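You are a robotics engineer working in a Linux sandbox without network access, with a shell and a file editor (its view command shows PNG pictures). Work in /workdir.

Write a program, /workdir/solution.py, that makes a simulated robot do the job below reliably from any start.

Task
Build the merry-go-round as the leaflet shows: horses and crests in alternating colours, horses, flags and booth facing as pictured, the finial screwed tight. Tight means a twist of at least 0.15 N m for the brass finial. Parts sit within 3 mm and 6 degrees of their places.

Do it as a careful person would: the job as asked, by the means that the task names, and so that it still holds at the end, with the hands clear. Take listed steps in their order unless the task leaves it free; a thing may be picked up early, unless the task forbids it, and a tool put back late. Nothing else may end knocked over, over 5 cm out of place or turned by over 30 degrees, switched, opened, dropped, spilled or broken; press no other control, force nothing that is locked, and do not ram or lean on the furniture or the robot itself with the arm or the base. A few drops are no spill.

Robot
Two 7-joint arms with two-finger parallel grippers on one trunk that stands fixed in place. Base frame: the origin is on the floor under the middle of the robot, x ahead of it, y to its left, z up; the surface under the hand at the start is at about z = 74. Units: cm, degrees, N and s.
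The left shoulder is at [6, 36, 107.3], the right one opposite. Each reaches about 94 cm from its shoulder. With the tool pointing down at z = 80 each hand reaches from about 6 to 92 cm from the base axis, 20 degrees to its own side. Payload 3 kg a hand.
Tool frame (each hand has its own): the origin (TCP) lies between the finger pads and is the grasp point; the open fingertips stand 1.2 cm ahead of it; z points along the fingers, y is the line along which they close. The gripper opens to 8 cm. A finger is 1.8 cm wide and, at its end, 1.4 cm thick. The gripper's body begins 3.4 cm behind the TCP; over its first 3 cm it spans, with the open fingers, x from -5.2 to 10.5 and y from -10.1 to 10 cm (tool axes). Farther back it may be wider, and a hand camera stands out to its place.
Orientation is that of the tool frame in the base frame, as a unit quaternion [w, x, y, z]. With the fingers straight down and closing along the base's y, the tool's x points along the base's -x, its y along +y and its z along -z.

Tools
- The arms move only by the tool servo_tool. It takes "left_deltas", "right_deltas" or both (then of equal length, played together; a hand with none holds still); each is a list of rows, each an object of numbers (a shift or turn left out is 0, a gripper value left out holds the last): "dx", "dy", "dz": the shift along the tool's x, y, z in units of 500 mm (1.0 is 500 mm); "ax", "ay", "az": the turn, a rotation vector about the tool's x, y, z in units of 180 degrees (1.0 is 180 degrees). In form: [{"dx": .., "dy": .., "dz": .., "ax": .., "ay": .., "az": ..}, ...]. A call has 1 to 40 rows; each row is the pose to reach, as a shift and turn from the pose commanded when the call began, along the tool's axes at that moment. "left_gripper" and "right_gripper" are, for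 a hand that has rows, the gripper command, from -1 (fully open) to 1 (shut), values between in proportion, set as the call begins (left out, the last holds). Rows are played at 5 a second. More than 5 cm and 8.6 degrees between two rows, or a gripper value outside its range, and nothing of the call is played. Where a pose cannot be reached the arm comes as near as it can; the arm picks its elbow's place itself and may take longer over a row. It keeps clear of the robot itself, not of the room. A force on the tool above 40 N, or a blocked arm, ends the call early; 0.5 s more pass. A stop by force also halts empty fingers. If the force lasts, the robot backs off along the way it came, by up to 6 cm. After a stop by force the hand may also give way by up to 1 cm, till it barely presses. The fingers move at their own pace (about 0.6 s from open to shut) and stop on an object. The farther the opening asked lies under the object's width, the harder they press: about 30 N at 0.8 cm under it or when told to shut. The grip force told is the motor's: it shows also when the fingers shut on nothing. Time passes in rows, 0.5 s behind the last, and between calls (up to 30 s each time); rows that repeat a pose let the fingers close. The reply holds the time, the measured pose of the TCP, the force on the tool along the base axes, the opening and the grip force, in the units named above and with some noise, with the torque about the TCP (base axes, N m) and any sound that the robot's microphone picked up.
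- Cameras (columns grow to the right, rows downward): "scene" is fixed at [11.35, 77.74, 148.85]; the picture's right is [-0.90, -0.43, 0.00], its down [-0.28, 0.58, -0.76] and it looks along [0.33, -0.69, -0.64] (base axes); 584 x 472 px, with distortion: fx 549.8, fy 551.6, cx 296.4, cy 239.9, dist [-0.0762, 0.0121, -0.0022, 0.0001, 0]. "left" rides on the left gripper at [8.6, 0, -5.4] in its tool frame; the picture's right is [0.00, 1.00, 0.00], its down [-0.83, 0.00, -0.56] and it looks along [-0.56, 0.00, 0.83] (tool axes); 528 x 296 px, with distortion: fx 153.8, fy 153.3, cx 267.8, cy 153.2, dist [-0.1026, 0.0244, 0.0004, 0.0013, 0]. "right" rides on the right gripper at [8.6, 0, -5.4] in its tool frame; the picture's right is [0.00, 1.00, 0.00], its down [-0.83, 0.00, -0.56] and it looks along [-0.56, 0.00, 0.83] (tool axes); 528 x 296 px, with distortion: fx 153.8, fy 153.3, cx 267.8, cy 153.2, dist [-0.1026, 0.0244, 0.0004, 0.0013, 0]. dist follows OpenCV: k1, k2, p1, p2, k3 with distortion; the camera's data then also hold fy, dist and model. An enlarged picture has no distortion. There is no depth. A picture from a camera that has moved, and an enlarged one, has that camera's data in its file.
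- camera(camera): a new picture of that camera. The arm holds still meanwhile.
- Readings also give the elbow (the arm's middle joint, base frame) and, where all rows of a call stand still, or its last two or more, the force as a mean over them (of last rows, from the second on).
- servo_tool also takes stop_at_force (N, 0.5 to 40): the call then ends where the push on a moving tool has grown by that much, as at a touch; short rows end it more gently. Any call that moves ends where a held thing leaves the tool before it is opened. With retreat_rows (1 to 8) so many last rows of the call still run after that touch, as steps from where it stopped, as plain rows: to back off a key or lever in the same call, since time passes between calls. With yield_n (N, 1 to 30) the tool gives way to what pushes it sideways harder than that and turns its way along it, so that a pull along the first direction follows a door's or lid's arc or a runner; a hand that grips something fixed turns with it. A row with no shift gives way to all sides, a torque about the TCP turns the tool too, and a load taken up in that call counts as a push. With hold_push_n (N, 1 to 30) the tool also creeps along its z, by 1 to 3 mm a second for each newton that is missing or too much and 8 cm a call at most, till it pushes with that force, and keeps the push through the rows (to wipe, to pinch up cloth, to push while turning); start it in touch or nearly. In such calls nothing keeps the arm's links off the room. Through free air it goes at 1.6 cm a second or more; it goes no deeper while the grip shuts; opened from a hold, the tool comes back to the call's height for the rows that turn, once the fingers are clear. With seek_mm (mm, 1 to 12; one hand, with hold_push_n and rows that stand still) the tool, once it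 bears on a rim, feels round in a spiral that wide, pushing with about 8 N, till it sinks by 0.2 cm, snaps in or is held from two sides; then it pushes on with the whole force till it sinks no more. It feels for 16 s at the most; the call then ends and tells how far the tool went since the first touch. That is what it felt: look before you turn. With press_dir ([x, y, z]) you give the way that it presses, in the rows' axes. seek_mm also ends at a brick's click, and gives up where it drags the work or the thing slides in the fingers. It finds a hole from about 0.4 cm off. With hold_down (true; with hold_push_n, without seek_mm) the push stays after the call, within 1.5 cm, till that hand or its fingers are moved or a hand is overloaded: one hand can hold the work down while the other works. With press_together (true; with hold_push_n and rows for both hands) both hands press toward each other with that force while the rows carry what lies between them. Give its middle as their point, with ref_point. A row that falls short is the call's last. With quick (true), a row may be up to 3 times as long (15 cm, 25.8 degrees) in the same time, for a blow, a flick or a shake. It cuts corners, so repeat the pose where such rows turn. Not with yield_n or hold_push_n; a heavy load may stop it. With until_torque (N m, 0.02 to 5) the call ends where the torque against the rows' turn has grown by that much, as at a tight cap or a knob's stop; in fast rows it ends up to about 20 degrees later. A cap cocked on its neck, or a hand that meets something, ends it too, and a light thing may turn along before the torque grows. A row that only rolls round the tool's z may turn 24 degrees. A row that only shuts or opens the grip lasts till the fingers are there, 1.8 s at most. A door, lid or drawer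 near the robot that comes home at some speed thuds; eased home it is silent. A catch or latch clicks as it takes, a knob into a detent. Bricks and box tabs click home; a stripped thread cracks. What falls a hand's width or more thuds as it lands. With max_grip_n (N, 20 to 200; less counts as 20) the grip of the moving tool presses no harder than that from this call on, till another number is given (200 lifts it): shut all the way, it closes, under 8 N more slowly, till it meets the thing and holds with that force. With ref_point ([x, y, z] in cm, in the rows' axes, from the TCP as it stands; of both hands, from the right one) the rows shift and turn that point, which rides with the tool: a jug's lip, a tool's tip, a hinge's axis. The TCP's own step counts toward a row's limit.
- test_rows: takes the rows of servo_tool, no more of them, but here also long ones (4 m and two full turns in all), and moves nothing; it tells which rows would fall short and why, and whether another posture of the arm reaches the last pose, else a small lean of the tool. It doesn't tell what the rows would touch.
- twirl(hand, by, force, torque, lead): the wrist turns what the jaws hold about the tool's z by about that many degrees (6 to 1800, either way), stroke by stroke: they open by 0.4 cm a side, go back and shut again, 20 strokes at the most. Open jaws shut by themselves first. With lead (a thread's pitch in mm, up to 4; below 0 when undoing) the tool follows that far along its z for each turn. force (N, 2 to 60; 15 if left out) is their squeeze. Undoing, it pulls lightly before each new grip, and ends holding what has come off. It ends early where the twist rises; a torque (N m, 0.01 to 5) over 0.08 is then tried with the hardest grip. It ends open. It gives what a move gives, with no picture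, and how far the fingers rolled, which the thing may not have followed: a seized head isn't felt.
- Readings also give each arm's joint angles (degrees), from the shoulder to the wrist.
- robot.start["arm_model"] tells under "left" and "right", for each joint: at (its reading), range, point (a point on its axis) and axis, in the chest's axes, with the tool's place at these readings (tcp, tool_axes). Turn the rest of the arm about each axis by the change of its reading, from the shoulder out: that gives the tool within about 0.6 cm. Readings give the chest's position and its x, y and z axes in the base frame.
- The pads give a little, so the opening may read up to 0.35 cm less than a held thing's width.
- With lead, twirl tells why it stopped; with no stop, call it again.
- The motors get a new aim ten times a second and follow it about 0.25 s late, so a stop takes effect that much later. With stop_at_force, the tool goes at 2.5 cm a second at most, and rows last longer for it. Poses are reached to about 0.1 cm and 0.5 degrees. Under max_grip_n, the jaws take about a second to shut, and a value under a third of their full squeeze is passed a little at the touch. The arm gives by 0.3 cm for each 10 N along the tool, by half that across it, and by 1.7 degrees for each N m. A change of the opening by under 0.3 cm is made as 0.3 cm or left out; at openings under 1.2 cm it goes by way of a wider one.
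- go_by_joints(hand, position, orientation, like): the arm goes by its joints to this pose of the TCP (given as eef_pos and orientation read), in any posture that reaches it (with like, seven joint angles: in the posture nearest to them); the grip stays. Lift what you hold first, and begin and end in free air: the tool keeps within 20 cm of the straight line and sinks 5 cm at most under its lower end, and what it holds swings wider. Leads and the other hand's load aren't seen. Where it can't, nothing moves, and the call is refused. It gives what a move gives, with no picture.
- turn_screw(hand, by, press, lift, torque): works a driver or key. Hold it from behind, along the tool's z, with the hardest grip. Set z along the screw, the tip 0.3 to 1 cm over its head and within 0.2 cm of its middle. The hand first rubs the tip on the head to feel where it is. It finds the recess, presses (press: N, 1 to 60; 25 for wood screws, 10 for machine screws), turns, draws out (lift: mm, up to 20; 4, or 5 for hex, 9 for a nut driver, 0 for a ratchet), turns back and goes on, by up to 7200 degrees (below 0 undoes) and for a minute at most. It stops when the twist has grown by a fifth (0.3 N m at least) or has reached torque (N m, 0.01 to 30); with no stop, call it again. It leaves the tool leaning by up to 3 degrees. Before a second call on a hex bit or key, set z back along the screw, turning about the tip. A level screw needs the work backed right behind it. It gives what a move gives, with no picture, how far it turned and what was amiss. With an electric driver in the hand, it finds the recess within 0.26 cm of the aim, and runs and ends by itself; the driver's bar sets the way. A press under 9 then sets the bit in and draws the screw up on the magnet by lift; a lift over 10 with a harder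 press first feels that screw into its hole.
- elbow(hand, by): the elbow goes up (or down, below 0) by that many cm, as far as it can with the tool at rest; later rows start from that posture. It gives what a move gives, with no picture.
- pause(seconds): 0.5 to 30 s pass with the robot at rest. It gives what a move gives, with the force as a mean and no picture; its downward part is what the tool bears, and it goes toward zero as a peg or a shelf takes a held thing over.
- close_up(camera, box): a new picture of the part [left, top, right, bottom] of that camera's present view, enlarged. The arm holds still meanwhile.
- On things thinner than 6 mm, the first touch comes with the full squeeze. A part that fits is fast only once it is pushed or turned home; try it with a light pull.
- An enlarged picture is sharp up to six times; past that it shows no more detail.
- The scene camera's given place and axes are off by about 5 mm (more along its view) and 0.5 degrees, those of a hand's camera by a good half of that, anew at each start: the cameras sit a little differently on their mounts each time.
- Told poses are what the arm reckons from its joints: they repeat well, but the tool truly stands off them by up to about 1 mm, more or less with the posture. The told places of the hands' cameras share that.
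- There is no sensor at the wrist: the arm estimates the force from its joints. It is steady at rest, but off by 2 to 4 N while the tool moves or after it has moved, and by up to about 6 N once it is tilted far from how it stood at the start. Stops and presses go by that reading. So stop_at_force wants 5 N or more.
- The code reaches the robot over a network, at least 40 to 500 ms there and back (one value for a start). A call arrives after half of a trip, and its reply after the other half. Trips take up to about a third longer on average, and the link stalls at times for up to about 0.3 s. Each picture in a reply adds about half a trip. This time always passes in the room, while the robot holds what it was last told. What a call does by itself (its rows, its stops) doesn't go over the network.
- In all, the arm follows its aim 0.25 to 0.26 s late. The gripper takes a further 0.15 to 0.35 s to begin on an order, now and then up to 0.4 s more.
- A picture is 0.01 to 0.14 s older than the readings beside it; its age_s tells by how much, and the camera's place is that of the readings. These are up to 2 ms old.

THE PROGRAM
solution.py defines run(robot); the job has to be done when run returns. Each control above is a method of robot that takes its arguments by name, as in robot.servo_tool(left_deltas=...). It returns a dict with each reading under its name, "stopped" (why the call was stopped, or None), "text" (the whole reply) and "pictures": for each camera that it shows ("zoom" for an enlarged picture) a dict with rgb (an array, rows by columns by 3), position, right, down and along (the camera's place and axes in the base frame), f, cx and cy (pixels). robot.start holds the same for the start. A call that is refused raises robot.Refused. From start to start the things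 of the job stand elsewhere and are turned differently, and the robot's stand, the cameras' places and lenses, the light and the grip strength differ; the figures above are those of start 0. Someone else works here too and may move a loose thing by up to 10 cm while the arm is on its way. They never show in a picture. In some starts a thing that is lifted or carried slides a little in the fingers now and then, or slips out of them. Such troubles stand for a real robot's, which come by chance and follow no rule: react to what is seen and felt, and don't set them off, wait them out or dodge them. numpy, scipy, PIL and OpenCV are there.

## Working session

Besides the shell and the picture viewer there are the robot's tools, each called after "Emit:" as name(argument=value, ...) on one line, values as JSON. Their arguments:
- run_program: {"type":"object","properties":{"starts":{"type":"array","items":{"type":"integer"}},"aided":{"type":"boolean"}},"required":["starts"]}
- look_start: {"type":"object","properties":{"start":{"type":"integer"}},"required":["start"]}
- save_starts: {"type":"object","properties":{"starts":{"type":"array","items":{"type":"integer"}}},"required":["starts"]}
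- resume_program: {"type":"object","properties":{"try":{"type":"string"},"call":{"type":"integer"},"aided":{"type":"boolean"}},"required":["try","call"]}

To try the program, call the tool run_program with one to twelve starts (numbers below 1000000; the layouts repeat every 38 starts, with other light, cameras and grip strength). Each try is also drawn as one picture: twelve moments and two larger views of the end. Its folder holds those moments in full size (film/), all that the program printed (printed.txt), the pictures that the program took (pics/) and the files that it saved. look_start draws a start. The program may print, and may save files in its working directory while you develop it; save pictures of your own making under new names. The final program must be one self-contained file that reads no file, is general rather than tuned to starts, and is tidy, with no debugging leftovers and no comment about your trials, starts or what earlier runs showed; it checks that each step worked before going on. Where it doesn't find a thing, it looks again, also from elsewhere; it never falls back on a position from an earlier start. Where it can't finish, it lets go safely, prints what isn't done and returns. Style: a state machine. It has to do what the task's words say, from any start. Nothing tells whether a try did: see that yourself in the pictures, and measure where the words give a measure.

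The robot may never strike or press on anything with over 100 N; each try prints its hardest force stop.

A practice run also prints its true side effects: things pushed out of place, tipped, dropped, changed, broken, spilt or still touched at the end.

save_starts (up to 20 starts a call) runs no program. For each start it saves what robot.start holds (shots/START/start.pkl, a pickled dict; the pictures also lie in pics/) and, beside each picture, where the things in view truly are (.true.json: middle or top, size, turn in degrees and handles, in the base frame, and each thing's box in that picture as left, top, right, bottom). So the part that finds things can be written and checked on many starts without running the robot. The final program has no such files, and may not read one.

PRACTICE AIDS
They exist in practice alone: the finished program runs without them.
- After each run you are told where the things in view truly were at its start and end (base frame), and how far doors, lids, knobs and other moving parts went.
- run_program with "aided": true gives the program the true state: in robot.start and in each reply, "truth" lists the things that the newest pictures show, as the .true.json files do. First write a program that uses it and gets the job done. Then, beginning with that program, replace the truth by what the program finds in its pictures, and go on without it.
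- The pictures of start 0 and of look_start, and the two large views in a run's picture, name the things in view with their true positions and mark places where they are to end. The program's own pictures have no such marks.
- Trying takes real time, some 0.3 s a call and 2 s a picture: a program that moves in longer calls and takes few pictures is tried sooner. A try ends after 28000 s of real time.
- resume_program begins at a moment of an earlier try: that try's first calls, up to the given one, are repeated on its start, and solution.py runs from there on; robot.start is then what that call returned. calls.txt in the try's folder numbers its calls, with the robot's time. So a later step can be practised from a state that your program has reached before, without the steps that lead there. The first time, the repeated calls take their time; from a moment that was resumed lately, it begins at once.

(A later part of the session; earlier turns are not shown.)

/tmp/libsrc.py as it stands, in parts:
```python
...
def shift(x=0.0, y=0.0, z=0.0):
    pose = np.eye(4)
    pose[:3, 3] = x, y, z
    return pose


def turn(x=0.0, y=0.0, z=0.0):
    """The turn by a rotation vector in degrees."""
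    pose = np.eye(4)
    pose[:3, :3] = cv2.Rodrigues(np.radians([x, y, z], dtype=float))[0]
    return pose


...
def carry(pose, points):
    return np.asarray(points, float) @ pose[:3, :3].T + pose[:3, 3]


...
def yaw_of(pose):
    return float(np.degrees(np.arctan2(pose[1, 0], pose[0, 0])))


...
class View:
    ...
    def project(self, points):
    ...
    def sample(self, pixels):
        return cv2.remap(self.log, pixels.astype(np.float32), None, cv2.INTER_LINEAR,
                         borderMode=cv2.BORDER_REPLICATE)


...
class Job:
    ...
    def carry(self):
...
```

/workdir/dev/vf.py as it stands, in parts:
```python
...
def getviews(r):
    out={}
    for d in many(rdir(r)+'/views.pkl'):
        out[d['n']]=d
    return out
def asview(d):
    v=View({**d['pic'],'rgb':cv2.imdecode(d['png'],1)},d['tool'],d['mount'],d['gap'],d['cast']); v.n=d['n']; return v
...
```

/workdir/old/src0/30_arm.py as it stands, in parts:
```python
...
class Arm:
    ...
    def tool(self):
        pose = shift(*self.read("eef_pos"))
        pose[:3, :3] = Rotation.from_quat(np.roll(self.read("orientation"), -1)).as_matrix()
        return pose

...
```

```bash
cd /workdir && cat src/60_job.py dev/tail.py dev/sl.py
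```

```text
# ---------------------------------------------------------------- the job

class State(Enum):
    FIND_PLINTH = auto()
    CALIBRATE = auto()
    SURVEY = auto()
    PLAN = auto()
    SEARCH = auto()
    APPROACH = auto()
    GRASP = auto()
    CARRY = auto()
    ALIGN = auto()
    INSERT = auto()
    SCREW = auto()
    RELEASE = auto()
    CHECK = auto()
    STRAIGHTEN = auto()
    INSPECT = auto()
    FINISH = auto()
    DONE = auto()


# By how much a held part may be off, in the tool's axes: as it was gripped, and after it has slid.
GRIPPED = (0.08, 0.03, 0.08, 0.5, 1.0, 1.0)
SLID = (0.4, 0.05, 0.4, 1.0, 8.0, 2.0)
# The play of a part in its seat.
SEATED = (0.05, 0.05, 0.05, 0.5, 0.5, 2.0)
LET_GO = (0.15, 0.15, 0.15, 4.0, 2.5, 3.0)
MOST_ATTEMPTS = 8


class Job:
    def __init__(self, robot):
        self.robot, readings = robot, dict(robot.start)
        self.arms = {name: Arm(robot, name, readings) for name in SIDE}
        self.world = World(74.0)
        self.plinth = Seat(PLINTH, np.eye(4), entry=0.0)
        self.seats = leaflet_seats(self.plinth)
        self.move = None
        self.last_seen = {}
        self.misses, self.held = 0, None
        self.failed = []

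    def run(self, state=State.FIND_PLINTH):
        while state is not State.DONE:
            state = getattr(self, state.name.lower())()

    # ---- getting about

    def load_of(self, arm):
        return next((thing for thing in self.world.things if thing.carrier is arm), None)

    def travel(self, arm, goal, gap=None):
        """Takes a hand to a pose by a clear route, with the other arm out of the way."""
        for other in self.arms.values():
            if other is not arm:
                self.park(other)
        return self.fly(arm, goal, gap)

    def fly(self, arm, goal, gap=None):
        route = find_route(self.world, arm, goal, max(arm.gap, gap or 0), self.load_of(arm))
        return route is not None and not arm.play(route, gap)

    def park(self, arm, posture=None):
        """Takes an arm to its rest, and there into a given posture or out of a wound-up one."""
        pose = rest_pose(arm)
        if not near(arm.aim, pose, 1, 5) and not self.fly(arm, pose):
            return False
        if posture is not None or is_wound_up(arm):
            posture = rest_postures(arm)[0] if posture is None else posture
            arm.act("go_by_joints", position=pose[:3, 3].tolist(), orientation=[0, 0, 1, 0], like=posture.tolist())
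        return True

    def look_round(self, arm, centre, reach, stands):
        """Pictures of the table round a centre, from stands given as (distance, yaw, lean)."""
        views = []
        for distance, yaw, lean in stands:
            if self.travel(arm, viewpoint(centre, distance, yaw * SIDE[arm.name], lean), 8.0):
                views += [arm.look_closely(centre + grid((-reach, reach), (-reach, reach), (0,)), 1.0), arm.look()]
        return views

    def arm_for(self, point):
        return self.arms["left" if point[1] > self.plinth.thing.middle[1] else "right"]

    # ---- finding things

    def find_plinth(self):
        pictures, ahead = self.robot.start["pictures"], np.array([60, 0, self.world.table])
        views = [scene_view(pictures["scene"])] + [arm.view_of(pictures[name]) for name, arm in self.arms.items()]
        found = self.world.gather([PLINTH], 1, views, ahead, 35)
        for arm in self.arms.values():
            if not found:
                views = self.look_round(arm, ahead, 22, [(48, 30, 0), (48, -20, 0)])
                found = self.world.gather([PLINTH], 1, views, ahead, 35)
        if not found:
            return State.FINISH
        self.plinth.thing = found[0]
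        self.world.add(LEAFLET, standing(*(found[0].middle[:2] + (17, 0)), self.world.table, -90))
        return State.CALIBRATE

    def calibrate(self):
        """Finds, by the plinth and the finger pads, how each camera sits and how it tints colours."""
        world, plinth = self.world, self.plinth.thing
        return State.SURVEY

    def survey(self):
        world, plinth, seen = self.world, self.plinth.thing, {}
        for name, arm in self.arms.items():
            views = []
            for yaw in np.array([55, -10, -85]) * SIDE[name]:
                if self.travel(arm, viewpoint(plinth.middle, 24, yaw), 5.0):
                    views.append(arm.look_closely(plinth.skin, 1.1))
            pads = arm.look_closely(carry(arm.pose, pad_shape(arm.gap).ends))
            arm.mount, found = find_mount(world, plinth, views, pads)
            plinth.pose = standing(*found.pose[:3, 3], yaw_of(found.pose))
            arm.cast, world.table = find_cast(views, plinth), found.pose[2, 3]
            centre = shift(-1, 30 * SIDE[name]) @ np.r_[plinth.middle[:2], world.table, 1]
            seen[name] = centre[:3], self.look_round(arm, centre[:3], 16, [(38, -50, 10), (40, 0, 14), (38, 50, 10), (30, 0, -12)])
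        leaflet = world.all_of(LEAFLET)[0]
        world.locate(leaflet, [view for _, views in seen.values() for view in views[1::2]],
                     (3, 5, 0.2, 0.3, 0.3, 7), [shift(2) @ leaflet.pose], tries=6)
        for name, (centre, views) in seen.items():
            for kinds, count in KIT[name]:
                world.gather(kinds, count, views, centre, 12 if MAT in kinds else 25)
                self.last_seen.update({kind: centre for kind in kinds})
            world.find_clutter(views, centre)
        return State.PLAN

    def search(self):
        return State.FINISH

    def lose(self, thing):
        self.last_seen[thing.kind] = thing.middle
        self.world.things.remove(thing)
        return State.PLAN

    # ---- bringing a part to its seat

    def plan(self):
        planner, plinth = Planner(self.world, self.arms.values(), self.failed), self.plinth.thing
        seat = next((seat for seat in self.seats if seat.thing is None), None)
        if seat is None:
            return State.INSPECT
        if seat is self.seats[0] and abs(wrap(yaw_of(plinth.pose) + 90)) > 15 and self.plinth.attempts < 3:
            self.plinth.attempts += 1
            self.move = planner.choose([plinth], planner.facing_places(plinth))
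            if self.move:
                return State.APPROACH
        seat.attempts += 1
        if seat.attempts > MOST_ATTEMPTS:
            return State.FINISH
        things = [thing for thing in self.world.all_of(seat.kind) if thing.carrier is None]
        self.move = planner.move_to(seat, things)
        return State.APPROACH if self.move else State.SEARCH

    def approach(self):
        """Hovers over the part and makes sure of what and where it is."""
        move, world = self.move, self.world
        arm, thing = move.arm, move.thing
        thing.pose = move.start
        if move.posture is not None:
            self.park(arm, move.posture)
        if not self.travel(arm, drawn_back(move.pick, HOVER), move.wide):
            self.failed.append((arm, move.pick))
            return State.PLAN
        views = [arm.look_closely(thing.skin, 1.3)]
        if not world.locate(thing, views, ROUGH, thing.kind.mistakable(thing.pose)).is_fair:
            return self.lose(thing)
        thing.kind = world.recognise(thing.kind, thing.pose, views, [thing])
        if thing.kind is not move.seat.kind or not near(move.start, thing.pose, 0.5, 6):
            return State.PLAN
        move.start = thing.pose
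        return State.GRASP

    def grasp(self):
        move, world = self.move, self.world
        arm, thing, pick = move.arm, move.thing, move.pick
        stopped = arm.move(drawn_back(pick, 3), pick, step=0.5, stop_at_force=8)
        if not stopped and world.locate(thing, [arm.look_closely(thing.skin)], CLOSE).is_fair:
            holder = world.holder_of(thing)
            if holder and tilt_of(thing.pose) < 3:
                holder.pose = standing(*thing.pose[:3, 3], yaw_of(thing.pose))
            arm.set_gap(0.0)
            if abs(arm.gap - move.grip.width + 0.12) < 0.3:
                slip = untwist(inv(move.grip.pose) @ inv(thing.pose) @ arm.pose) * (1, 0, 1, 0, 1, 0)
                self.held = inv(move.grip.pose @ twist(slip))
                thing.carrier, thing.local = arm, self.held
                return State.CARRY
            arm.set_gap(move.wide)
        arm.move(drawn_back(pick, HOVER), step=1.0)
        return State.PLAN

    def find_in_hand(self, views):
        """Measures the held part anew; tells whether it is still there."""
        arm, thing = self.move.arm, self.move.thing
        if arm.gap < self.move.grip.width - 0.35:
            return False
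        for spread in (GRIPPED, SLID):
            thing.local = self.held
            found = self.world.locate(thing, views, spread, frame=views[-1].tool @ shift(z=0.4))
            if found.edges > 0.65:
                break
        if not near(self.held, thing.local, 0.2, 3):
            self.held = thing.local
        return found.is_fair

    def over_seat(self, height):
        """The tool's pose that holds the part so high above its seat."""
        return raised(self.move.seat.pose, height) @ inv(self.move.thing.local)

    def carry(self):
        move, world = self.move, self.world
        arm, thing, seat = move.arm, move.thing, move.seat
        arm.move(raised(arm.aim, 1.2), step=0.3)
        arm.move(raised(arm.aim, 1.8), step=0.8)
        if not self.find_in_hand([arm.look_closely(thing.skin)]):
            return self.drop()
        if seat.base and thing.kind in (PLATFORM, DECK, CANOPY):
            views, above = [], self.over_seat(seat.entry + 6)
            for side in sorted((-16, 16), key=lambda side: apart(above @ shift(y=side), arm.aim)):
                if self.travel(arm, above @ shift(-3, side)):
                    views.append(arm.look_closely(ball(seat.pose[:3, 3], 6), 1.0))
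            self.find_base(views)
        self.travel(arm, self.over_seat(seat.entry + 2.5))
        self.misses = 0
        return State.ALIGN

    def drop(self):
        arm = self.move.arm
        arm.set_gap(self.move.ajar)
        return self.lose(self.move.thing)

    def find_base(self, views):
        """Measures the carousel or the holder as a whole, and then the part that bears the seat."""
        base = self.move.seat.base.thing
        root = base.root
        level = standing(*root.pose[:2, 3], self.world.level(root.middle), yaw_of(root.pose))
        if not self.world.locate(root, views, CLOSE, [level], frame=level).is_fair:
            return False
        if base is not root:
            self.world.locate(base, views, SEATED)
        return True

    def align(self):
        arm, thing, seat = self.move.arm, self.move.thing, self.move.seat
        for height in (seat.entry + 0.6, seat.entry + 0.3):
            views = [arm.look_closely(np.r_[thing.skin, ball(seat.pose[:3, 3], 4)], 1.0)]
            if not self.find_in_hand(views):
                return self.drop()
            if seat.base and thing.kind not in (PLATFORM, DECK, CANOPY):
                self.find_base(views)
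            arm.move(self.over_seat(height), step=0.5, angle=3, stop_at_force=8)
        return State.INSERT

    def height(self):
        return self.move.thing.pose[2, 3] - self.move.seat.pose[2, 3]

    def push_down(self):
        """Lowers the part, going on from wherever a bevel has nudged it, until it is home or stuck."""
        arm, last = self.move.arm, np.inf
        while 0.12 < self.height() < last - 0.08:
            last = self.height()
            arm.move(raised(arm.aim, -last - 0.1), step=0.15, stop_at_force=8)

    def insert(self):
        arm, thing, seat = self.move.arm, self.move.thing, self.move.seat
        self.push_down()
        if thing.kind is FINIAL and seat.base:
            return State.SCREW
        if self.height() > 0.2 and seat.base:
            arm.play([arm.aim] * 3, hold_push_n=9, seek_mm=3, press_dir=(-arm.aim[2, :3]).tolist())
            self.push_down()
        if self.height() < 0.2:
            return State.RELEASE
        self.misses += 1
        arm.move(self.over_seat(seat.entry + 1.5), step=0.5)
        return State.ALIGN if self.misses < 3 else State.FINISH

    def screw(self):
        arm = self.move.arm
        reply = arm.act("twirl", by=1800, lead=1.0, torque=0.2)
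        return State.RELEASE

    def release(self):
        arm, thing, seat = self.move.arm, self.move.thing, self.move.seat
        thing.pass_to(None)
        arm.set_gap(self.move.ajar)
        arm.move(drawn_back(arm.aim, 2), drawn_back(arm.aim, HOVER), step=1.0)
        return State.CHECK

    def check(self):
        arm, thing, seat = self.move.arm, self.move.thing, self.move.seat
        views = [arm.look_closely(np.r_[thing.skin, ball(seat.pose[:3, 3], 4)], 1.1)]
        if not seat.base:
            thing.pose = seat.pose if tilt_of(seat.pose) > 45 else standing(*seat.pose[:3, 3], yaw_of(seat.pose))
            return State.PLAN if self.world.locate(thing, views, ROUGH).is_fair else self.lose(thing)
        self.find_base(views)
        if not self.world.locate(thing, views, LET_GO, [seat.pose], frame=seat.pose, tries=4).is_fair:
            return self.lose(thing)
        if seat not in self.seats:
            return State.PLAN
        if near(thing.pose, seat.pose, 0.2, 3.5):
            thing.pass_to(seat.base.thing)
            seat.thing = thing
        elif thing.kind.holder and near(thing.pose, seat.pose, 0.25, 12) and seat.attempts < MOST_ATTEMPTS:
            return State.STRAIGHTEN
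        return State.PLAN

    def straighten(self):
        """Stands up a part that leans in its socket, by closing the fingers nearly on it."""
        move = self.move
        move.seat.attempts += 1
        move.arm.set_gap(move.wide)
        if not move.arm.move(drawn_back(move.place, 3), move.place, step=0.5, stop_at_force=8):
            move.arm.set_gap(move.grip.width + 0.3)
            move.arm.set_gap(move.ajar)
        move.arm.move(drawn_back(move.place, HOVER), step=1.0)
        return State.CHECK

    # ---- the end

    def inspect(self):
        return State.FINISH

    def finish(self):
        for seat in self.seats:
            if seat.thing is None:
                print("not done:", seat.kind.name)
        return State.DONE


def scene_view(picture):
    camera = shift(*picture["position"])
    camera[:3, :3] = Rotation.from_matrix(np.c_[picture["right"], picture["down"], picture["along"]]).as_matrix()
    return View(picture, camera, np.eye(4), None)


def run(robot):
    Job(robot).run()


# ======================= development harness
import pickle, time, os, io, traceback
np.set_printoptions(precision=2,suppress=True,linewidth=200)
LOGF=open('log.txt','w',buffering=1)
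def log(*a): print(*a,file=LOGF)
KINDS={k.name:k for k in [MAT,LEAFLET,HORSE_HOLDER,CREST_HOLDER,FLAG_HOLDER,PLINTH,PLATFORM,DECK,CANOPY,COLUMN,*HORSES,*CRESTS,FINIAL,BOOTH,FLAG]}
class Proxy:
    def __init__(s,robot): s.r=robot; s.n=0; s.start=robot.start; s.Refused=robot.Refused; s.truth=robot.start.get('truth')
    def __getattr__(s,name):
        f=getattr(s.r,name)
        def g(**k):
            s.n+=1
            try: r=f(**k)
            except s.Refused as e:
                log('  #%d %s REFUSED %s'%(s.n,name,e)); raise
            if r.get('truth'): s.truth=r['truth']
            if name not in('camera','close_up'):
                h=k.get('hand') or ('left' if 'left_deltas' in k else 'right')
                log('  #%d %s %s rows %d t %.0f pos'%(s.n,name,h[0],len(k.get(h+'_deltas',[])),r.get('clock',0)),np.array(r[h+'_eef_pos']),'F',np.array(r[h+'_force']).round(1),'gap',r[h+'_finger_gap'],'J',np.array(r[h+'_joint angles']).round().astype(int),('STOP '+str(r['stopped'])) if r['stopped'] else '',' '.join(l for l in r['text'].split('\n') if not l.startswith(('left_','right_','clock','chest')))[:300] if (name!='servo_tool' or r['stopped'] or 'sound' in r['text']) else '')
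            return r
        return g
class Pk(pickle.Pickler):
    def persistent_id(s,o):
        if isinstance(o,Kind): return ('k',o.name)
        if isinstance(o,Proxy): return ('r',0)
        if isinstance(o,State): return ('s',o.name)
        if isinstance(o,type) and globals().get(o.__name__) is o: return ('c',o.__name__)
def unpickle(path,robot):
    class U(pickle.Unpickler):
        def persistent_load(s,p): return {'k':lambda:KINDS[p[1]],'r':lambda:robot,'s':lambda:State[p[1]],'c':lambda:globals()[p[1]]}[p[0]]()
    return U(open(path,'rb')).load()
NV=[0]; JOB=[None]
_view_of=Arm.view_of
def view_of(self,picture):
    v=_view_of(self,picture); v.n=self.robot.n if self.robot.n else -1-(self.name=='right')
    pic={k:picture[k] for k in ('f','fy','cx','cy','dist') if k in picture}
    with open('views.pkl','ab') as f: pickle.dump(dict(n=v.n,hand=self.name,pic=pic,png=cv2.imencode('.png',v.rgb)[1],tool=v.tool,gap=v.gap,mount=v.mount,cast=v.cast,joints=self.joints,truth=self.robot.truth),f)
    return v
Arm.view_of=view_of
TN={'plinth':'plinth','platform':'platform','horse':'horse','column':'column','deck':'deck','crest':'crest','finial':'finial','booth':'booth','flag':'flag','canopy':'canopy'}
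def versus(thing):
    T=[t for t in (JOB[0].robot.truth or []) if thing.kind.name.split()[-1] in t['name']]
    if not T: return ''
    t=min(T,key=lambda t:norm(thing.middle-t['centre']))
    return 'TRUE err %s yaw %.1f tilt %s'%(thing.middle-t['centre'],wrap(yaw_of(thing.pose)-t['yaw'],thing.kind.period),t.get('tilt'))
_locate=World.locate
def locate(self,thing,views,spread,poses=None,**o):
    before=thing.pose; t=time.process_time(); f=_locate(self,thing,views,spread,poses,**o)
    fr=o.get('frame'); fr=shift(*thing.middle) if fr is None else fr
    log('    fit %-11s v%s s%.2f e %.2f p %.2f n %4.0f%s'%(thing.kind.name,[v.n for v in views],spread[0],f.edges,f.paint,f.support,'' if f.is_fair else ' BAD'),'d',untwist(inv(fr)@f.pose@inv(before)@fr) if f.pose is not None else None,versus(thing),'%.1fs'%(time.process_time()-t))
    with open('fits.pkl','ab') as g: pickle.dump(dict(views=[v.n for v in views],kind=thing.kind.name,before=before,pose=f.pose,world=[(x.kind.name,x.pose,x.rides_on(thing)) for x in self.things]),g)
    return f
World.locate=locate
_gather=World.gather
def gather(self,kinds,count,views,centre,reach):
    t=time.process_time(); got=_gather(self,kinds,count,views,centre,reach)
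    log('  gather',kinds[0].name,'%d/%d'%(len(got),count),'%.0fs'%(time.process_time()-t))
    for g in got: log('      ',g.kind.name,g.middle,'yaw %.0f tilt %.0f'%(yaw_of(g.pose),tilt_of(g.pose)),versus(g))
    return got
World.gather=gather
_find_route=find_route
def find_route(world,arm,goal,gap,load=None):
    r=_find_route(world,arm,goal,gap,load)
    if r is None: log('  NO ROUTE',arm.name,goal[:3,3],'yaw %.0f tilt %.0f'%(wrap(yaw_of(goal)-180),180-tilt_of(goal)))
    return r
def run(robot):
    px=Proxy(robot); cfg=eval(open('/workdir/dev/cfg.txt').read())
    if cfg.get('resume'):
        job,state,px.n=unpickle(cfg['resume'],px)
        for arm in job.arms.values(): arm.readings.update(robot.start)
        for k,v in vars(Job(Proxy(type('R',(),dict(start={**job.arms['left'].readings,'pictures':{n:a.lens for n,a in job.arms.items()}},Refused=None))))).items(): job.__dict__.setdefault(k,v)
    else: job,state=Job(px),State.FIND_PLINTH
    JOB[0]=job; os.makedirs('st',exist_ok=True); t0=time.time()
    try:
        if cfg.get('hook'): exec(open(cfg['hook']).read(),globals()); state=hook(job,state)
        while state is not State.DONE:
            for arm in job.arms.values():
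                for k in ('pictures','truth','text'): arm.readings.pop(k,None)
                arm.lens={**arm.lens,'rgb':np.broadcast_to(np.uint8(0),arm.lens['rgb'].shape)}
            if state in (State.PLAN,State.ALIGN,State.SCREW,State.SEARCH,State.INSPECT,State.CARRY):
                with open('st/%04d_%s.pkl'%(px.n,state.name),'wb') as f: Pk(f).dump((job,state,px.n))
            if state.name==cfg.get('until') or sum(s.thing is not None for s in job.seats)>=cfg.get('seats',99): break
            m=job.move; t=time.process_time()
            log('%s call %d real %.0f'%(state.name,px.n,time.time()-t0),*(() if state is not State.APPROACH else (m.thing.kind.name,m.arm.name,'seat' if m.seat in job.seats else 'REST','at',m.thing.middle,'yaws %.0f %.0f leans %.0f %.0f cost %.2f %s'%(wrap(yaw_of(m.pick)-180),wrap(yaw_of(m.place)-180),180-tilt_of(m.pick),180-tilt_of(m.place),m.cost,m.posture))))
            state=getattr(job,state.name.lower())()
    except Exception:
        log(traceback.format_exc()); print('CRASH',traceback.format_exc()[-300:])
    print('seated',sum(s.thing is not None for s in job.seats),'attempts',[s.attempts for s in job.seats],'calls',px.n,'real %.0f cpu %.0f'%(time.time()-t0,time.process_time()))
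"""short log: python dev/sl.py RUNGLOB [v]"""
import sys,re,glob
for d in sorted(glob.glob('/workdir/runs/'+sys.argv[1]+'*')):
    print('==',d.split('/')[-1]); out=''; state=''
    for l in open(d+'/log.txt'):
        l=l.rstrip(); w=l.split()
        if not w: continue
        if re.match(r'[A-Z_]+ call',l):
            state=w[0]
            if state=='APPROACH':
                if out: print(out)
                m=re.match(r'APPROACH call (\d+) real (\d+) (.*) (left|right) (seat|REST) at \[(.*)\] yaws (\S+) (\S+) leans (\S+) (\S+)',l)
                out='#%s %s %s%s y%s>%s'%(m[1],m[3],m[4][0],' REST' if m[5]=='REST' else '',m[7],m[8])+(' l%s>%s'%(m[9],m[10]) if max(float(m[9]),float(m[10]))>3 else '')+':'
            elif state not in('PLAN','GRASP','CARRY','ALIGN','INSERT','RELEASE','CHECK','FIND_PLINTH','SURVEY','CALIBRATE'): out+=' '+state
            continue
        if w[0]=='fit':
            m=re.search(r'fit (.*?) +v\[(.*?)\] s(\S+) e (\S+) p (\S+) n +(\d+)( BAD)? d (\[.*?\]|None)',l)
            dd=[float(x) for x in m[8].strip('[]').split()] if m[8]!='None' else [0]*6
            big=max(map(abs,dd[:3]))>0.2 or max(map(abs,dd[3:]))>2.5
            t=re.search(r'TRUE err \[(.*?)\] yaw (\S+)',l); off=t and (max(abs(float(x)) for x in t[1].split())>0.2 or abs(float(t[2]))>2)
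            if m[1]!='leaflet' and (float(m[4])<0.66 or big or off): out+=' [%s %s v%s e%s p%s%s%s%s]'%(state[:3],m[1].split()[-1],m[2].split(',')[-1].strip(),m[4],m[5],m[7] or '',' d'+re.sub(' +',' ',m[8]) if big else '',' TRUE '+re.sub(' +',' ',t[1])+' y'+t[2] if off else '')
        elif w[0]=='gather':
            a,b=w[-2].split('/')
            if a!=b or state=='SEARCH': out+=' {%s %s}'%(w[-3],w[-2])
        elif w[0][0]=='#':
            if 'STOP' in l: out+=' <%s %s STOP %s>'%(state[:3],w[0],l.split('STOP')[1][:int(sys.argv[2]) if len(sys.argv)>2 else 14].strip())
            elif 'REFUSED' in l: out+=' <'+l.strip()[:200]+'>'
            elif re.search('sound|thud|heard',l): out+=' <%s sound>'%w[0]
        elif w[0]=='NO': out+=' <%s no route>'%state[:3]
        elif 'tilt' in l and l.startswith('       '):
            m=re.search(r'tilt (\d+)',l)
            if int(m[1])>3 or state=='SEARCH': out+=' (%s)'%re.sub(' +',' ',l.split('TRUE')[0].strip())
        else: out+='\n'+l[:200]
    print(out)
```

View /workdir/start0/pics/000_scene.png

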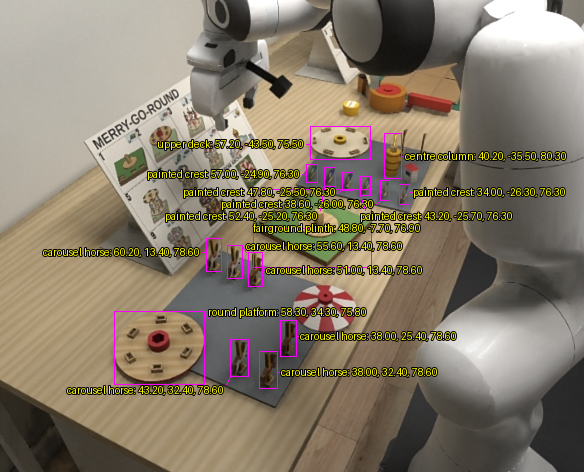

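```bash
cd /workdir && cat dev/f1.py; cat dev/h1.py; cat dev/ed.py; cat dev/lib.py | head -60; ls runs | tail -30; grep -n -A12 "PLAN call 382" runs/015_start1/log.txt | head -30
```

```text
from st import *
V=getviews(sys.argv[1]); ns=sorted(V); rows=[]
for n in ns:
    v=asview(V[n]); P=v.tool@shift(z=1.85)@turn(y=180)
    a=np.radians(np.arange(-60,60,0.25)+180)
    r=[]
    for z in (1.1,1.3,1.5,1.7):
        r.append(v.sample(v.project(carry(P,np.c_[1.27*np.cos(a),1.27*np.sin(a),np.full(len(a),z)]))[None])[0].mean(1))
    r=np.mean(r,0); rows.append(r-gaussian_filter1d(r,25))
R=np.array(rows); im=np.clip(128+R/R.std()*50,0,255).astype(np.uint8); im=cv2.resize(im,None,fx=2,fy=10,interpolation=cv2.INTER_NEAREST)
mont([np.dstack([im]*3)]+[asview(V[ns[i]]).rgb[::-1,::-1] for i in (0,20,40)],2,1,'/workdir/pics/a.png',gamma=1)
def hook(job,state):
    arm=job.arms['right']
    for goal in (pointing_down(50,-35,95),pointing_down(25,-35,100,0,14),pointing_down(30,-5,100,0,14),pointing_down(40,20,85,0,40),pointing_down(40,0,80,0,40),pointing_down(36,-30,80,0,40)):
        p=Path([arm.aim],[arm.joints]).on_to(arm.chain,goal)
        poses=between(arm.aim,goal,3.5,7.5); steps=[untwist(inv(arm.aim)@q) for q in poses]
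        t=time.time(); r=job.robot.r.test_rows(right_deltas=[dict(zip(("dx","dy","dz","ax","ay","az"),(s/ROW_UNITS).tolist())) for s in steps])
        print(goal[:3,3],p and (p.postures[-1].round(),round(p.strain,2)),len(poses),'%.1fs'%(time.time()-t),{k:v for k,v in r.items() if k!='text'},r['text'][:500])
    return State.DONE
def sub(f,a,b):
    f='/workdir/src/'+[x for x in __import__('os').listdir('/workdir/src') if x.startswith(str(f))][0]
    s=open(f).read(); assert s.count(a)==1,(s.count(a),a); open(f,'w').write(s.replace(a,b))
def between_(f,a,b,new):
    f='/workdir/src/'+[x for x in __import__('os').listdir('/workdir/src') if x.startswith(str(f))][0]
    s=open(f).read(); i=s.index(a); j=s.index(b,i+1); open(f,'w').write(s[:i]+new+s[j:])
import glob,pickle,sys,json,time
src=''.join(open(f).read() for f in sorted(glob.glob('/workdir/src/*.py')))
open('/tmp/libsrc.py','w').write(src)
exec(compile(src,'/tmp/libsrc.py','exec'))
np.set_printoptions(precision=2,suppress=True,linewidth=200)
sys.path.insert(0,'/workdir/dev')
from show import mont
NOM=shift(8.6,0,-5.4)@turn(y=-34.2)@turn(z=90)
def campose(c):
    T=np.eye(4); M=np.c_[c['right'],c['down'],c['along']]; u,_,v=np.linalg.svd(M); T[:3,:3]=u@v; T[:3,3]=c['position']; return T
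def M7():
    p=pickle.load(open('/workdir/data/plinth_final.pkl','rb'))
    return {h:NOM@twist(np.array([p[f'm{h}{i}'] for i in range(6)])) for h in ('left','right')}
def mkview(d,mount=None):
    if 'tool' in d: tool=d['tool'].copy()
    else:
        tool=campose(d['pic'])@inv(NOM); tool[:3,3]=d['p']
    return View(d['pic'],tool,MOUNT if mount is None else mount,d['gap'])
def overlay(view,items,sc=2,cover=None,colour=(0,255,255)):
    im=cv2.resize(view.rgb,None,fx=sc,fy=sc,interpolation=cv2.INTER_CUBIC)
    for shape,pose in items:
        s=Sight(shape,pose,view,np.zeros((0,3,3)) if cover is None else cover,4.0/sc)
        for u in s.pixels:
            x,y=np.round((u+0.5)*sc-0.5).astype(int); im[y:y+1,x:x+1]=colour
    return im
class FakeRobot:
    def __init__(s,n): s.start=pickle.load(open(f'/workdir/shots/{n}/start.pkl','rb'))
def truth(n):
    out=[]
    for c in ('scene','left','right'):
        for t in json.load(open(f'/workdir/shots/{n}/pics/000_{c}.true.json'))['things']:
            if not any(u['centre']==t['centre'] for u in out): out.append(t)
    return out
def rundir(run):
    return glob.glob(f'/workdir/runs/{run[0]:03d}_start{run[1]}')[0] if isinstance(run,tuple) else glob.glob(f'/workdir/runs/{run:03d}_*')[0]
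def loadviews(run):
    d=rundir(run); out=[]
    for r in pickle.load(open(d+'/views.pkl','rb')):
        v=View({**r['pic'],'rgb':cv2.imdecode(r['png'],1)},r['tool'],r['mount'],r['gap'],r.get('cast',(0,0))); v.hand=r['hand']; v.joints=r['joints']; out.append(v)
    return out
003_start7
004_start3
005_start3
006_start3
007_start7
008_start7
009_start1
010_start1
011_start0
011_start11
011_start13
011_start15
011_start17
011_start18
011_start20
011_start24
011_start35
011_start6
012_start1
013_start1
014_start1
015_start1
016_start1
017_start1
018_start1
019_start1
020_start1
021_start1
022_start1
145:PLAN call 382 real 136
146-APPROACH call 382 real 136 finial right seat at [ 73.51 -34.71  76.31] yaws 0 -3 leans 0 0 cost 1.48 None
147-  #383 servo_tool r rows 9 t 727 pos [ 73.54 -34.72  82.57] F [-0.8  1.3  0.1] gap 4.62 J [ 24  44 -26  96  26  46 -14]  
148-    fit finial      v[384] s0.60 e 0.65 p 0.92 n  340 d [-0.16 -0.02  0.03  0.22 -0.4   2.84]  0.2s
149-GRASP call 384 real 138
150-  #385 servo_tool r rows 16 t 731 pos [ 73.3  -34.7   76.54] F [-0.9  1.4  0.6] gap 4.62 J [ 22  50 -24  95  28  41 -19]  
151-    fit finial      v[386] s0.20 e 0.69 p 0.94 n  325 d [-0.03  0.01  0.02  0.    0.07 -0.2 ]  0.2s
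152-  #387 servo_tool r rows 3 t 733 pos [ 73.29 -34.69  76.54] F [-0.7  1.3 -0.1] gap 2.53 J [ 22  50 -24  95  28  41 -19]  
153-CARRY call 387 real 142
154-  #388 servo_tool r rows 7 t 735 pos [ 73.34 -34.7   77.73] F [ 0.1  1.5 -1.7] gap 2.53 J [ 22  49 -24  95  28  42 -18]  
155-  #389 servo_tool r rows 5 t 736 pos [ 73.34 -34.66  79.59] F [ 0.3  0.3 -1.8] gap 2.53 J [ 23  47 -25  96  27  43 -18]  
156-    fit finial      v[390] s0.08 e 0.67 p 0.95 n  319 d [-0.03 -0.01  0.04  0.13  0.48  0.01]  0.1s
157-  #391 servo_tool r rows 18 t 741 pos [65.41 -2.08 93.78] F [ 0.5  1.3 -1.3] gap 2.53 J [ 51  34 -26  94  17  56  22]  
```

```bash
cd /workdir && cat dev/st.py; for r in 018 019 020 021; do echo $r; ls runs/${r}_start1; wc -l runs/${r}_start1/log.txt; head -c 600 runs/${r}_start1/printed.txt; done; grep -n "#" runs/020_start1/log.txt | head -20 | cut -c1-170
```

```text
import sys; sys.path.insert(0,'/workdir/dev')
import lib; from vf import *
def loadstate(r,n):
    path=glob.glob(rdir(r)+'/st/%04d_*.pkl'%n)[0]
    class U(pickle.Unpickler):
        def persistent_load(s,p): return {'k':lambda:KINDS[p[1]],'r':lambda:None,'s':lambda:State[p[1]],'c':lambda:getattr(lib,p[1])}[p[0]]()
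    return U(open(path,'rb')).load()[0]
def why(job,room,tool,gap):
    out=[]
    for t in job.world.things+['clutter']:
        w=World(job.world.table); w.things=job.world.all_of(MAT)
        if t=='clutter': w.clutter=job.world.clutter
        else: w.things=w.things+[t]
        try: c=Room(w).of_hand(tool,gap)
        except Exception: continue
        if c<0.6: out.append((t if t=='clutter' else t.kind.name,round(c,2)))
    return out
def show(m,t):
    if m is None: return 'NONE %.0fs'%(time.time()-t)
    return '%s %s%s y%.0f>%.0f l%.0f>%.0f c%.1f %.0fs'%(m.thing.kind.name,m.arm.name[0],'' if m.posture is None else '@%d'%m.posture[0],wrap(yaw_of(m.pick)-180),wrap(yaw_of(m.place)-180),180-tilt_of(m.pick),180-tilt_of(m.place),m.cost,time.time()-t)
def dryrun(job,quiet=False):
    W=job.world; out=[]
    def goto(m):
        a=m.arm
        if m.posture is not None: a.aim=rest_pose(a); j=m.posture
        else: j=a.joints
        p=Path([a.aim],[j]).on_to(a.chain,raised(m.pick,10),m.pick,raised(m.pick,10),raised(m.place,10),m.place,drawn_back(m.place,6))
        for o in job.arms.values():
            o.aim=rest_pose(o); o.readings[o.name+'_joint angles']=rest_postures(o)[0]
        if p: a.aim=p.poses[-1]; a.readings[a.name+'_joint angles']=p.postures[-1]
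    pl=job.plinth.thing
    if job.seats[0].thing is None and abs(wrap(yaw_of(pl.pose)+90))>15:
        t=time.time(); P=Planner(W,job.arms.values(),[]); m=P.choose([pl],P.facing_places(pl)); 
        if not quiet or m is None: out.append(show(m,t))
        if m: goto(m); pl.pose=m.seat.pose
    for seat in job.seats:
        for k in range(4):
            if seat.thing is not None: break
            t=time.time(); P=Planner(W,job.arms.values(),[])
            th=[x for x in W.all_of(seat.kind) if x.carrier is None]
            m=P.move_to(seat,th)
            if not quiet or m is None or m.seat is not seat or m.cost>3.5 or time.time()-t>8: out.append(('' if m is None or m.seat is seat else 'REST%d '%tilt_of(m.seat.pose))+(seat.kind.name+' ' if m is None else '')+show(m,t))
            if m is not None: goto(m)
            if m is None or m.seat is seat or k==3:
                x=m.thing if m else th[0] if th else W.add(seat.kind,seat.pose); x.pose=seat.pose; x.pass_to(seat.base.thing); seat.thing=x
            else: m.thing.pose=m.seat.pose if tilt_of(m.seat.pose)>45 else standing(*m.seat.pose[:2,3],W.level(m.seat.pose[:3,3]),yaw_of(m.seat.pose))
    return out
018
calls.txt
film
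film.png
log.txt
printed.txt
solution.py
st
26 runs/018_start1/log.txt
-111:-0.06/28
stopped in row 2 (right hand): the torque grew by the amount asked; the commanded pose is now the measured one 
['-111:0.04/28*']
['-109:0.03/29', '-108:0.24/28', '-106:0.17/28', '-105:0.09/28', '-104:0.16/28', '-102:0.20/28', '-101:0.27/28', '-100:0.23/28']
-99:0.26/0
964.9 None ingers rolled: 90.0
strokes: 2
978.7 the twist at the wrist rose to the torque asked for ingers rolled: 30.0
strokes: 2
stopped: the twist at the wrist rose to the torque asked for
seated 16 attempts [1, 1, 1, 1, 1, 1, 1, 1, 1, 1, 1, 1, 1, 1, 2, 1, 3, 0, 0, 0] calls 422 real 71 cpu 1
019
calls.txt
film
film.png
log.txt
pics
printed.txt
solution.py
st
views.pkl
64 runs/019_start1/log.txt
943.4 the twist at the wrist rose to the torque asked for fingers rolled: 2.0 strokes: 2 stopped:  canopy -93.1
20 0 held 0.02 open 0.02 diff 0.00 (55.4, 17.1) 55.5 canopy -93.1 canopy -93.8 [-93.0]
20 2 held 0.08 open 0.08 diff 0.00 (57.1, 16.8) 57.1 canopy -95.6 canopy -95.6 [-93.0]
20 4 held 0.17 open 0.09 diff 0.08 (59.1, 17.8) 59.1 canopy -96.9 canopy -95.9 [-93.0]
20 6 held 0.13 open 0.06 diff 0.07 (60.8, 17.0) 60.8 canopy -96.2 canopy -96.9 [-93.0]
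20 8 held 0.21 open 0.12 diff 0.09 (62.8, 18.0) 62.8 canopy -97.2 canopy -95.9 [-93.0]
20 12 held 0.21 open 0.15 diff 0.06 (66.2, 17.4) 66.7020
calls.txt
film
film.png
log.txt
pics
printed.txt
solution.py
st
views.pkl
53 runs/020_start1/log.txt
0.15 0.03 0.16 0.11 0.12 0.36 0.14 0.25 0.32 0.40 0.21 0.33 0.29 0.23 0.16 0.15 0.15 0.06 0.33 0.28 0.28 0.39 0.43 0.18 0.34 0.06 0.15 0.23 0.12 0.25 0.27 0.19 0.04 0.16 0.28 0.28 0.26 0.23 0.05 0.16 0.00 0.06 0.21 0.23 0.27 0.28 0.28 0.09 -0.01 0.13
seated 16 attempts [1, 1, 1, 1, 1, 1, 1, 1, 1, 1, 1, 1, 1, 1, 2, 1, 3, 0, 0, 0] calls 499 real 110 cpu 1
021
calls.txt
film
film.png
log.txt
printed.txt
solution.py
st
144 runs/021_start1/log.txt
0 0.15 18(-0.04) *13(0.10) *18(0.18) 18(-0.01)
0 0.25 18(0.12) 18(0.05) 18(0.03) 18(0.08)
0 0.35 18(-0.08) 18(0.11) 18(0.12) 18(-0.01)
0 0.5 18(0.07) 18(-0.06) 18(0.04) 18(0.25)
0 0.7 18(0.04) 18(0.08) 18(0.06) 18(-0.03)
1 0.15 *5(0.06) *8(0.11) *6(0.02) *3(0.18)
1 0.25 *9(0.22) *8(0.18) *10(0.09) *11(0.06)
1 0.35 *10(0.17) 18(0.20) *12(0.19) *9(0.21)
1 0.5 18(0.38) 18(0.35) 17(0.32) 18(0.30)
1 0.7 18(0.17) 17(0.42) 17(0.30) 18(0.26)
seated 16 attempts [1, 1, 1, 1, 1, 1, 1, 1, 1, 1, 1, 1, 1, 1, 2, 1, 3, 0, 0, 0] calls 540 real 300 cpu 1
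1:  #397 servo_tool r rows 2 t 930 pos [65.4  -2.12 90.57] F [-1.6 -0.2 -0.9] gap 3.94 J [27 34  3 95 -2 51 37]  
2:  #398 servo_tool r rows 6 t 932 pos [65.48 -2.14 90.63] F [-0.2  1.   0.4] gap 3.94 J [  9  37  24  94 -18  53 -74]  
3:  #399 servo_tool r rows 3 t 934 pos [65.49 -2.1  90.59] F [ 1.   2.  -0.2] gap 2.53 J [ 10  37  24  94 -18  53 -74]  
4:  #401 servo_tool r rows 1 t 934 pos [65.45 -2.1  90.59] F [3.  1.5 1.7] gap 2.53 J [ 10  36  24  94 -18  52 -71]  
5:  #403 servo_tool r rows 1 t 935 pos [65.46 -2.09 90.55] F [-0.1  1.7  2. ] gap 2.53 J [ 10  36  23  94 -17  53 -69]  
6:  #405 servo_tool r rows 1 t 936 pos [65.47 -2.13 90.55] F [ 0.8  0.4 -0.6] gap 2.53 J [ 11  36  22  94 -17  53 -66]  
7:  #407 servo_tool r rows 1 t 937 pos [65.48 -2.12 90.55] F [1.1 2.4 0.4] gap 2.53 J [ 11  36  22  94 -16  53 -63]  
8:  #409 servo_tool r rows 1 t 938 pos [65.49 -2.11 90.55] F [ 0.4  0.4 -1.4] gap 2.53 J [ 12  36  22  94 -16  53 -60]  
9:  #411 servo_tool r rows 1 t 939 pos [65.44 -2.12 90.55] F [ 0.5  0.7 -0.5] gap 2.53 J [ 12  36  21  95 -16  52 -58]  
10:  #413 servo_tool r rows 1 t 940 pos [65.46 -2.12 90.55] F [-0.2  0.7 -1. ] gap 2.53 J [ 12  36  20  94 -15  52 -55]  
11:  #415 servo_tool r rows 1 t 940 pos [65.47 -2.1  90.55] F [ 1.3  0.6 -0.7] gap 2.51 J [ 13  36  20  94 -15  52 -52]  
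12:  #417 servo_tool r rows 1 t 941 pos [65.47 -2.12 90.55] F [ 2.1  1.  -0.5] gap 2.51 J [ 13  36  20  95 -14  52 -50]  
13:  #419 servo_tool r rows 1 t 942 pos [65.46 -2.14 90.56] F [ 0.6  1.3 -0.4] gap 2.51 J [ 14  36  19  95 -14  52 -47]  
14:  #421 servo_tool r rows 1 t 943 pos [65.47 -2.13 90.56] F [ 0.5 -0.2 -1.9] gap 2.51 J [ 14  36  18  95 -14  52 -44]  
15:  #423 servo_tool r rows 1 t 944 pos [65.47 -2.1  90.55] F [ 0.6  0.5 -0.6] gap 2.51 J [ 14  35  18  95 -13  52 -41]  
16:  #425 servo_tool r rows 1 t 945 pos [65.49 -2.14 90.55] F [-0.6  1.  -0.1] gap 2.51 J [ 15  35  17  95 -13  52 -39]  
17:  #427 servo_tool r rows 1 t 946 pos [65.46 -2.22 90.58] F [ 1.   0.1 -0.9] gap 2.53 J [ 15  35  17  95 -12  52 -36]  
18:  #429 servo_tool r rows 1 t 946 pos [65.48 -2.13 90.58] F [ 0.5  0.  -1.1] gap 2.53 J [ 16  35  16  95 -12  52 -33]  
19:  #431 servo_tool r rows 1 t 947 pos [65.45 -2.12 90.58] F [ 2.8  0.6 -1.3] gap 2.53 J [ 16  35  16  95 -12  51 -30]  
20:  #433 servo_tool r rows 1 t 948 pos [65.49 -2.14 90.58] F [ 1.9 -1.4 -1.5] gap 2.51 J [ 17  35  15  95 -11  52 -27]  
```

```bash
cd /workdir/dev && cat > f2.py <<'EOF'
from st import *
V=getviews('020'); ns=sorted(V)
def strip(v,P):
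    a=np.arange(-50,50,0.25)
    r=np.mean([v.sample(v.project(carry(P,np.c_[1.27*np.cos(np.radians(a+180)),1.27*np.sin(np.radians(a+180)),np.full(len(a),z)]))[None])[0].mean(1) for z in (1.1,1.3,1.5,1.7)],0)
    return a,r-gaussian_filter1d(r,25)
S=[]
for n in ns:
    v=asview(V[n]); P=v.tool@shift(z=1.85)@turn(y=180); a,r=strip(v,P); S.append(r)
S=np.array(S); w=np.hanning(len(a))
for N in (24,28,30,32,34,36,38,40,42,44,48,72): print(N,np.abs((S*w)@np.exp(1j*np.radians(a*N))).mean().round(2),end='; ')
print()
for N in (36,):
    c=(S*w)@np.exp(1j*np.radians(a*N)); print((np.degrees(np.angle(c[1:]/c[:-1]))/N).round(1)); print((np.abs(c)/np.abs(S*w).sum(1)).round(2))
print(np.diff([yaw_of(asview(V[n]).tool) for n in ns]).round(1))
EOF
python f2.py
```

```text
24 2.2; 28 2.09; 30 1.98; 32 2.22; 34 2.72; 36 2.58; 38 2.45; 40 1.66; 42 1.46; 44 1.66; 48 0.93; 72 0.62; 
[ 1.   2.9  1.5  0.4  0.5  0.5  0.5  0.6  0.6  0.4  0.3  0.6  1.2  2.8  3.4  3.2  3.4  2.9  2.3  2.3  2.3  3.   3.   3.6  3.1  3.  -2.6  3.7  1.7  2.8 -2.2 -1.4 -1.9  2.7  0.9 -0.8  2.6 -2.6  0.9
  3.4  1.7  2.4  2.7  1.6  3.   2.8  2.8  2.8  3.7]
[0.67 0.59 0.6  0.58 0.55 0.47 0.63 0.47 0.64 0.57 0.64 0.65 0.59 0.58 0.63 0.58 0.66 0.61 0.63 0.62 0.62 0.5  0.4  0.31 0.29 0.32 0.19 0.04 0.12 0.32 0.15 0.12 0.14 0.17 0.16 0.08 0.18 0.2  0.08
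 0.04 0.08 0.06 0.14 0.15 0.02 0.19 0.21 0.22 0.22 0.21]
[ -3.   -3.   -3.   -2.9  -2.9  -3.1  -3.1  -2.7  -3.   -3.2  -2.9  -2.9  -3.   -3.2  -3.   -3.1  -3.1  -2.9  -2.7  -3.   -2.9  -3.1  -3.1  -3.2  -3.   -2.8  -2.9  -3.   -3.1  -2.9  -3.2  -2.9  -3.2
  -3.   -2.7  -3.   -3.2  -2.8 357.   -3.3  -2.9  -3.   -2.9  -2.9  -2.7  -3.1  -3.   -3.3  -3.1]
```

```bash
cd /workdir/dev && python f1.py 020
```

```text
(no output)
```

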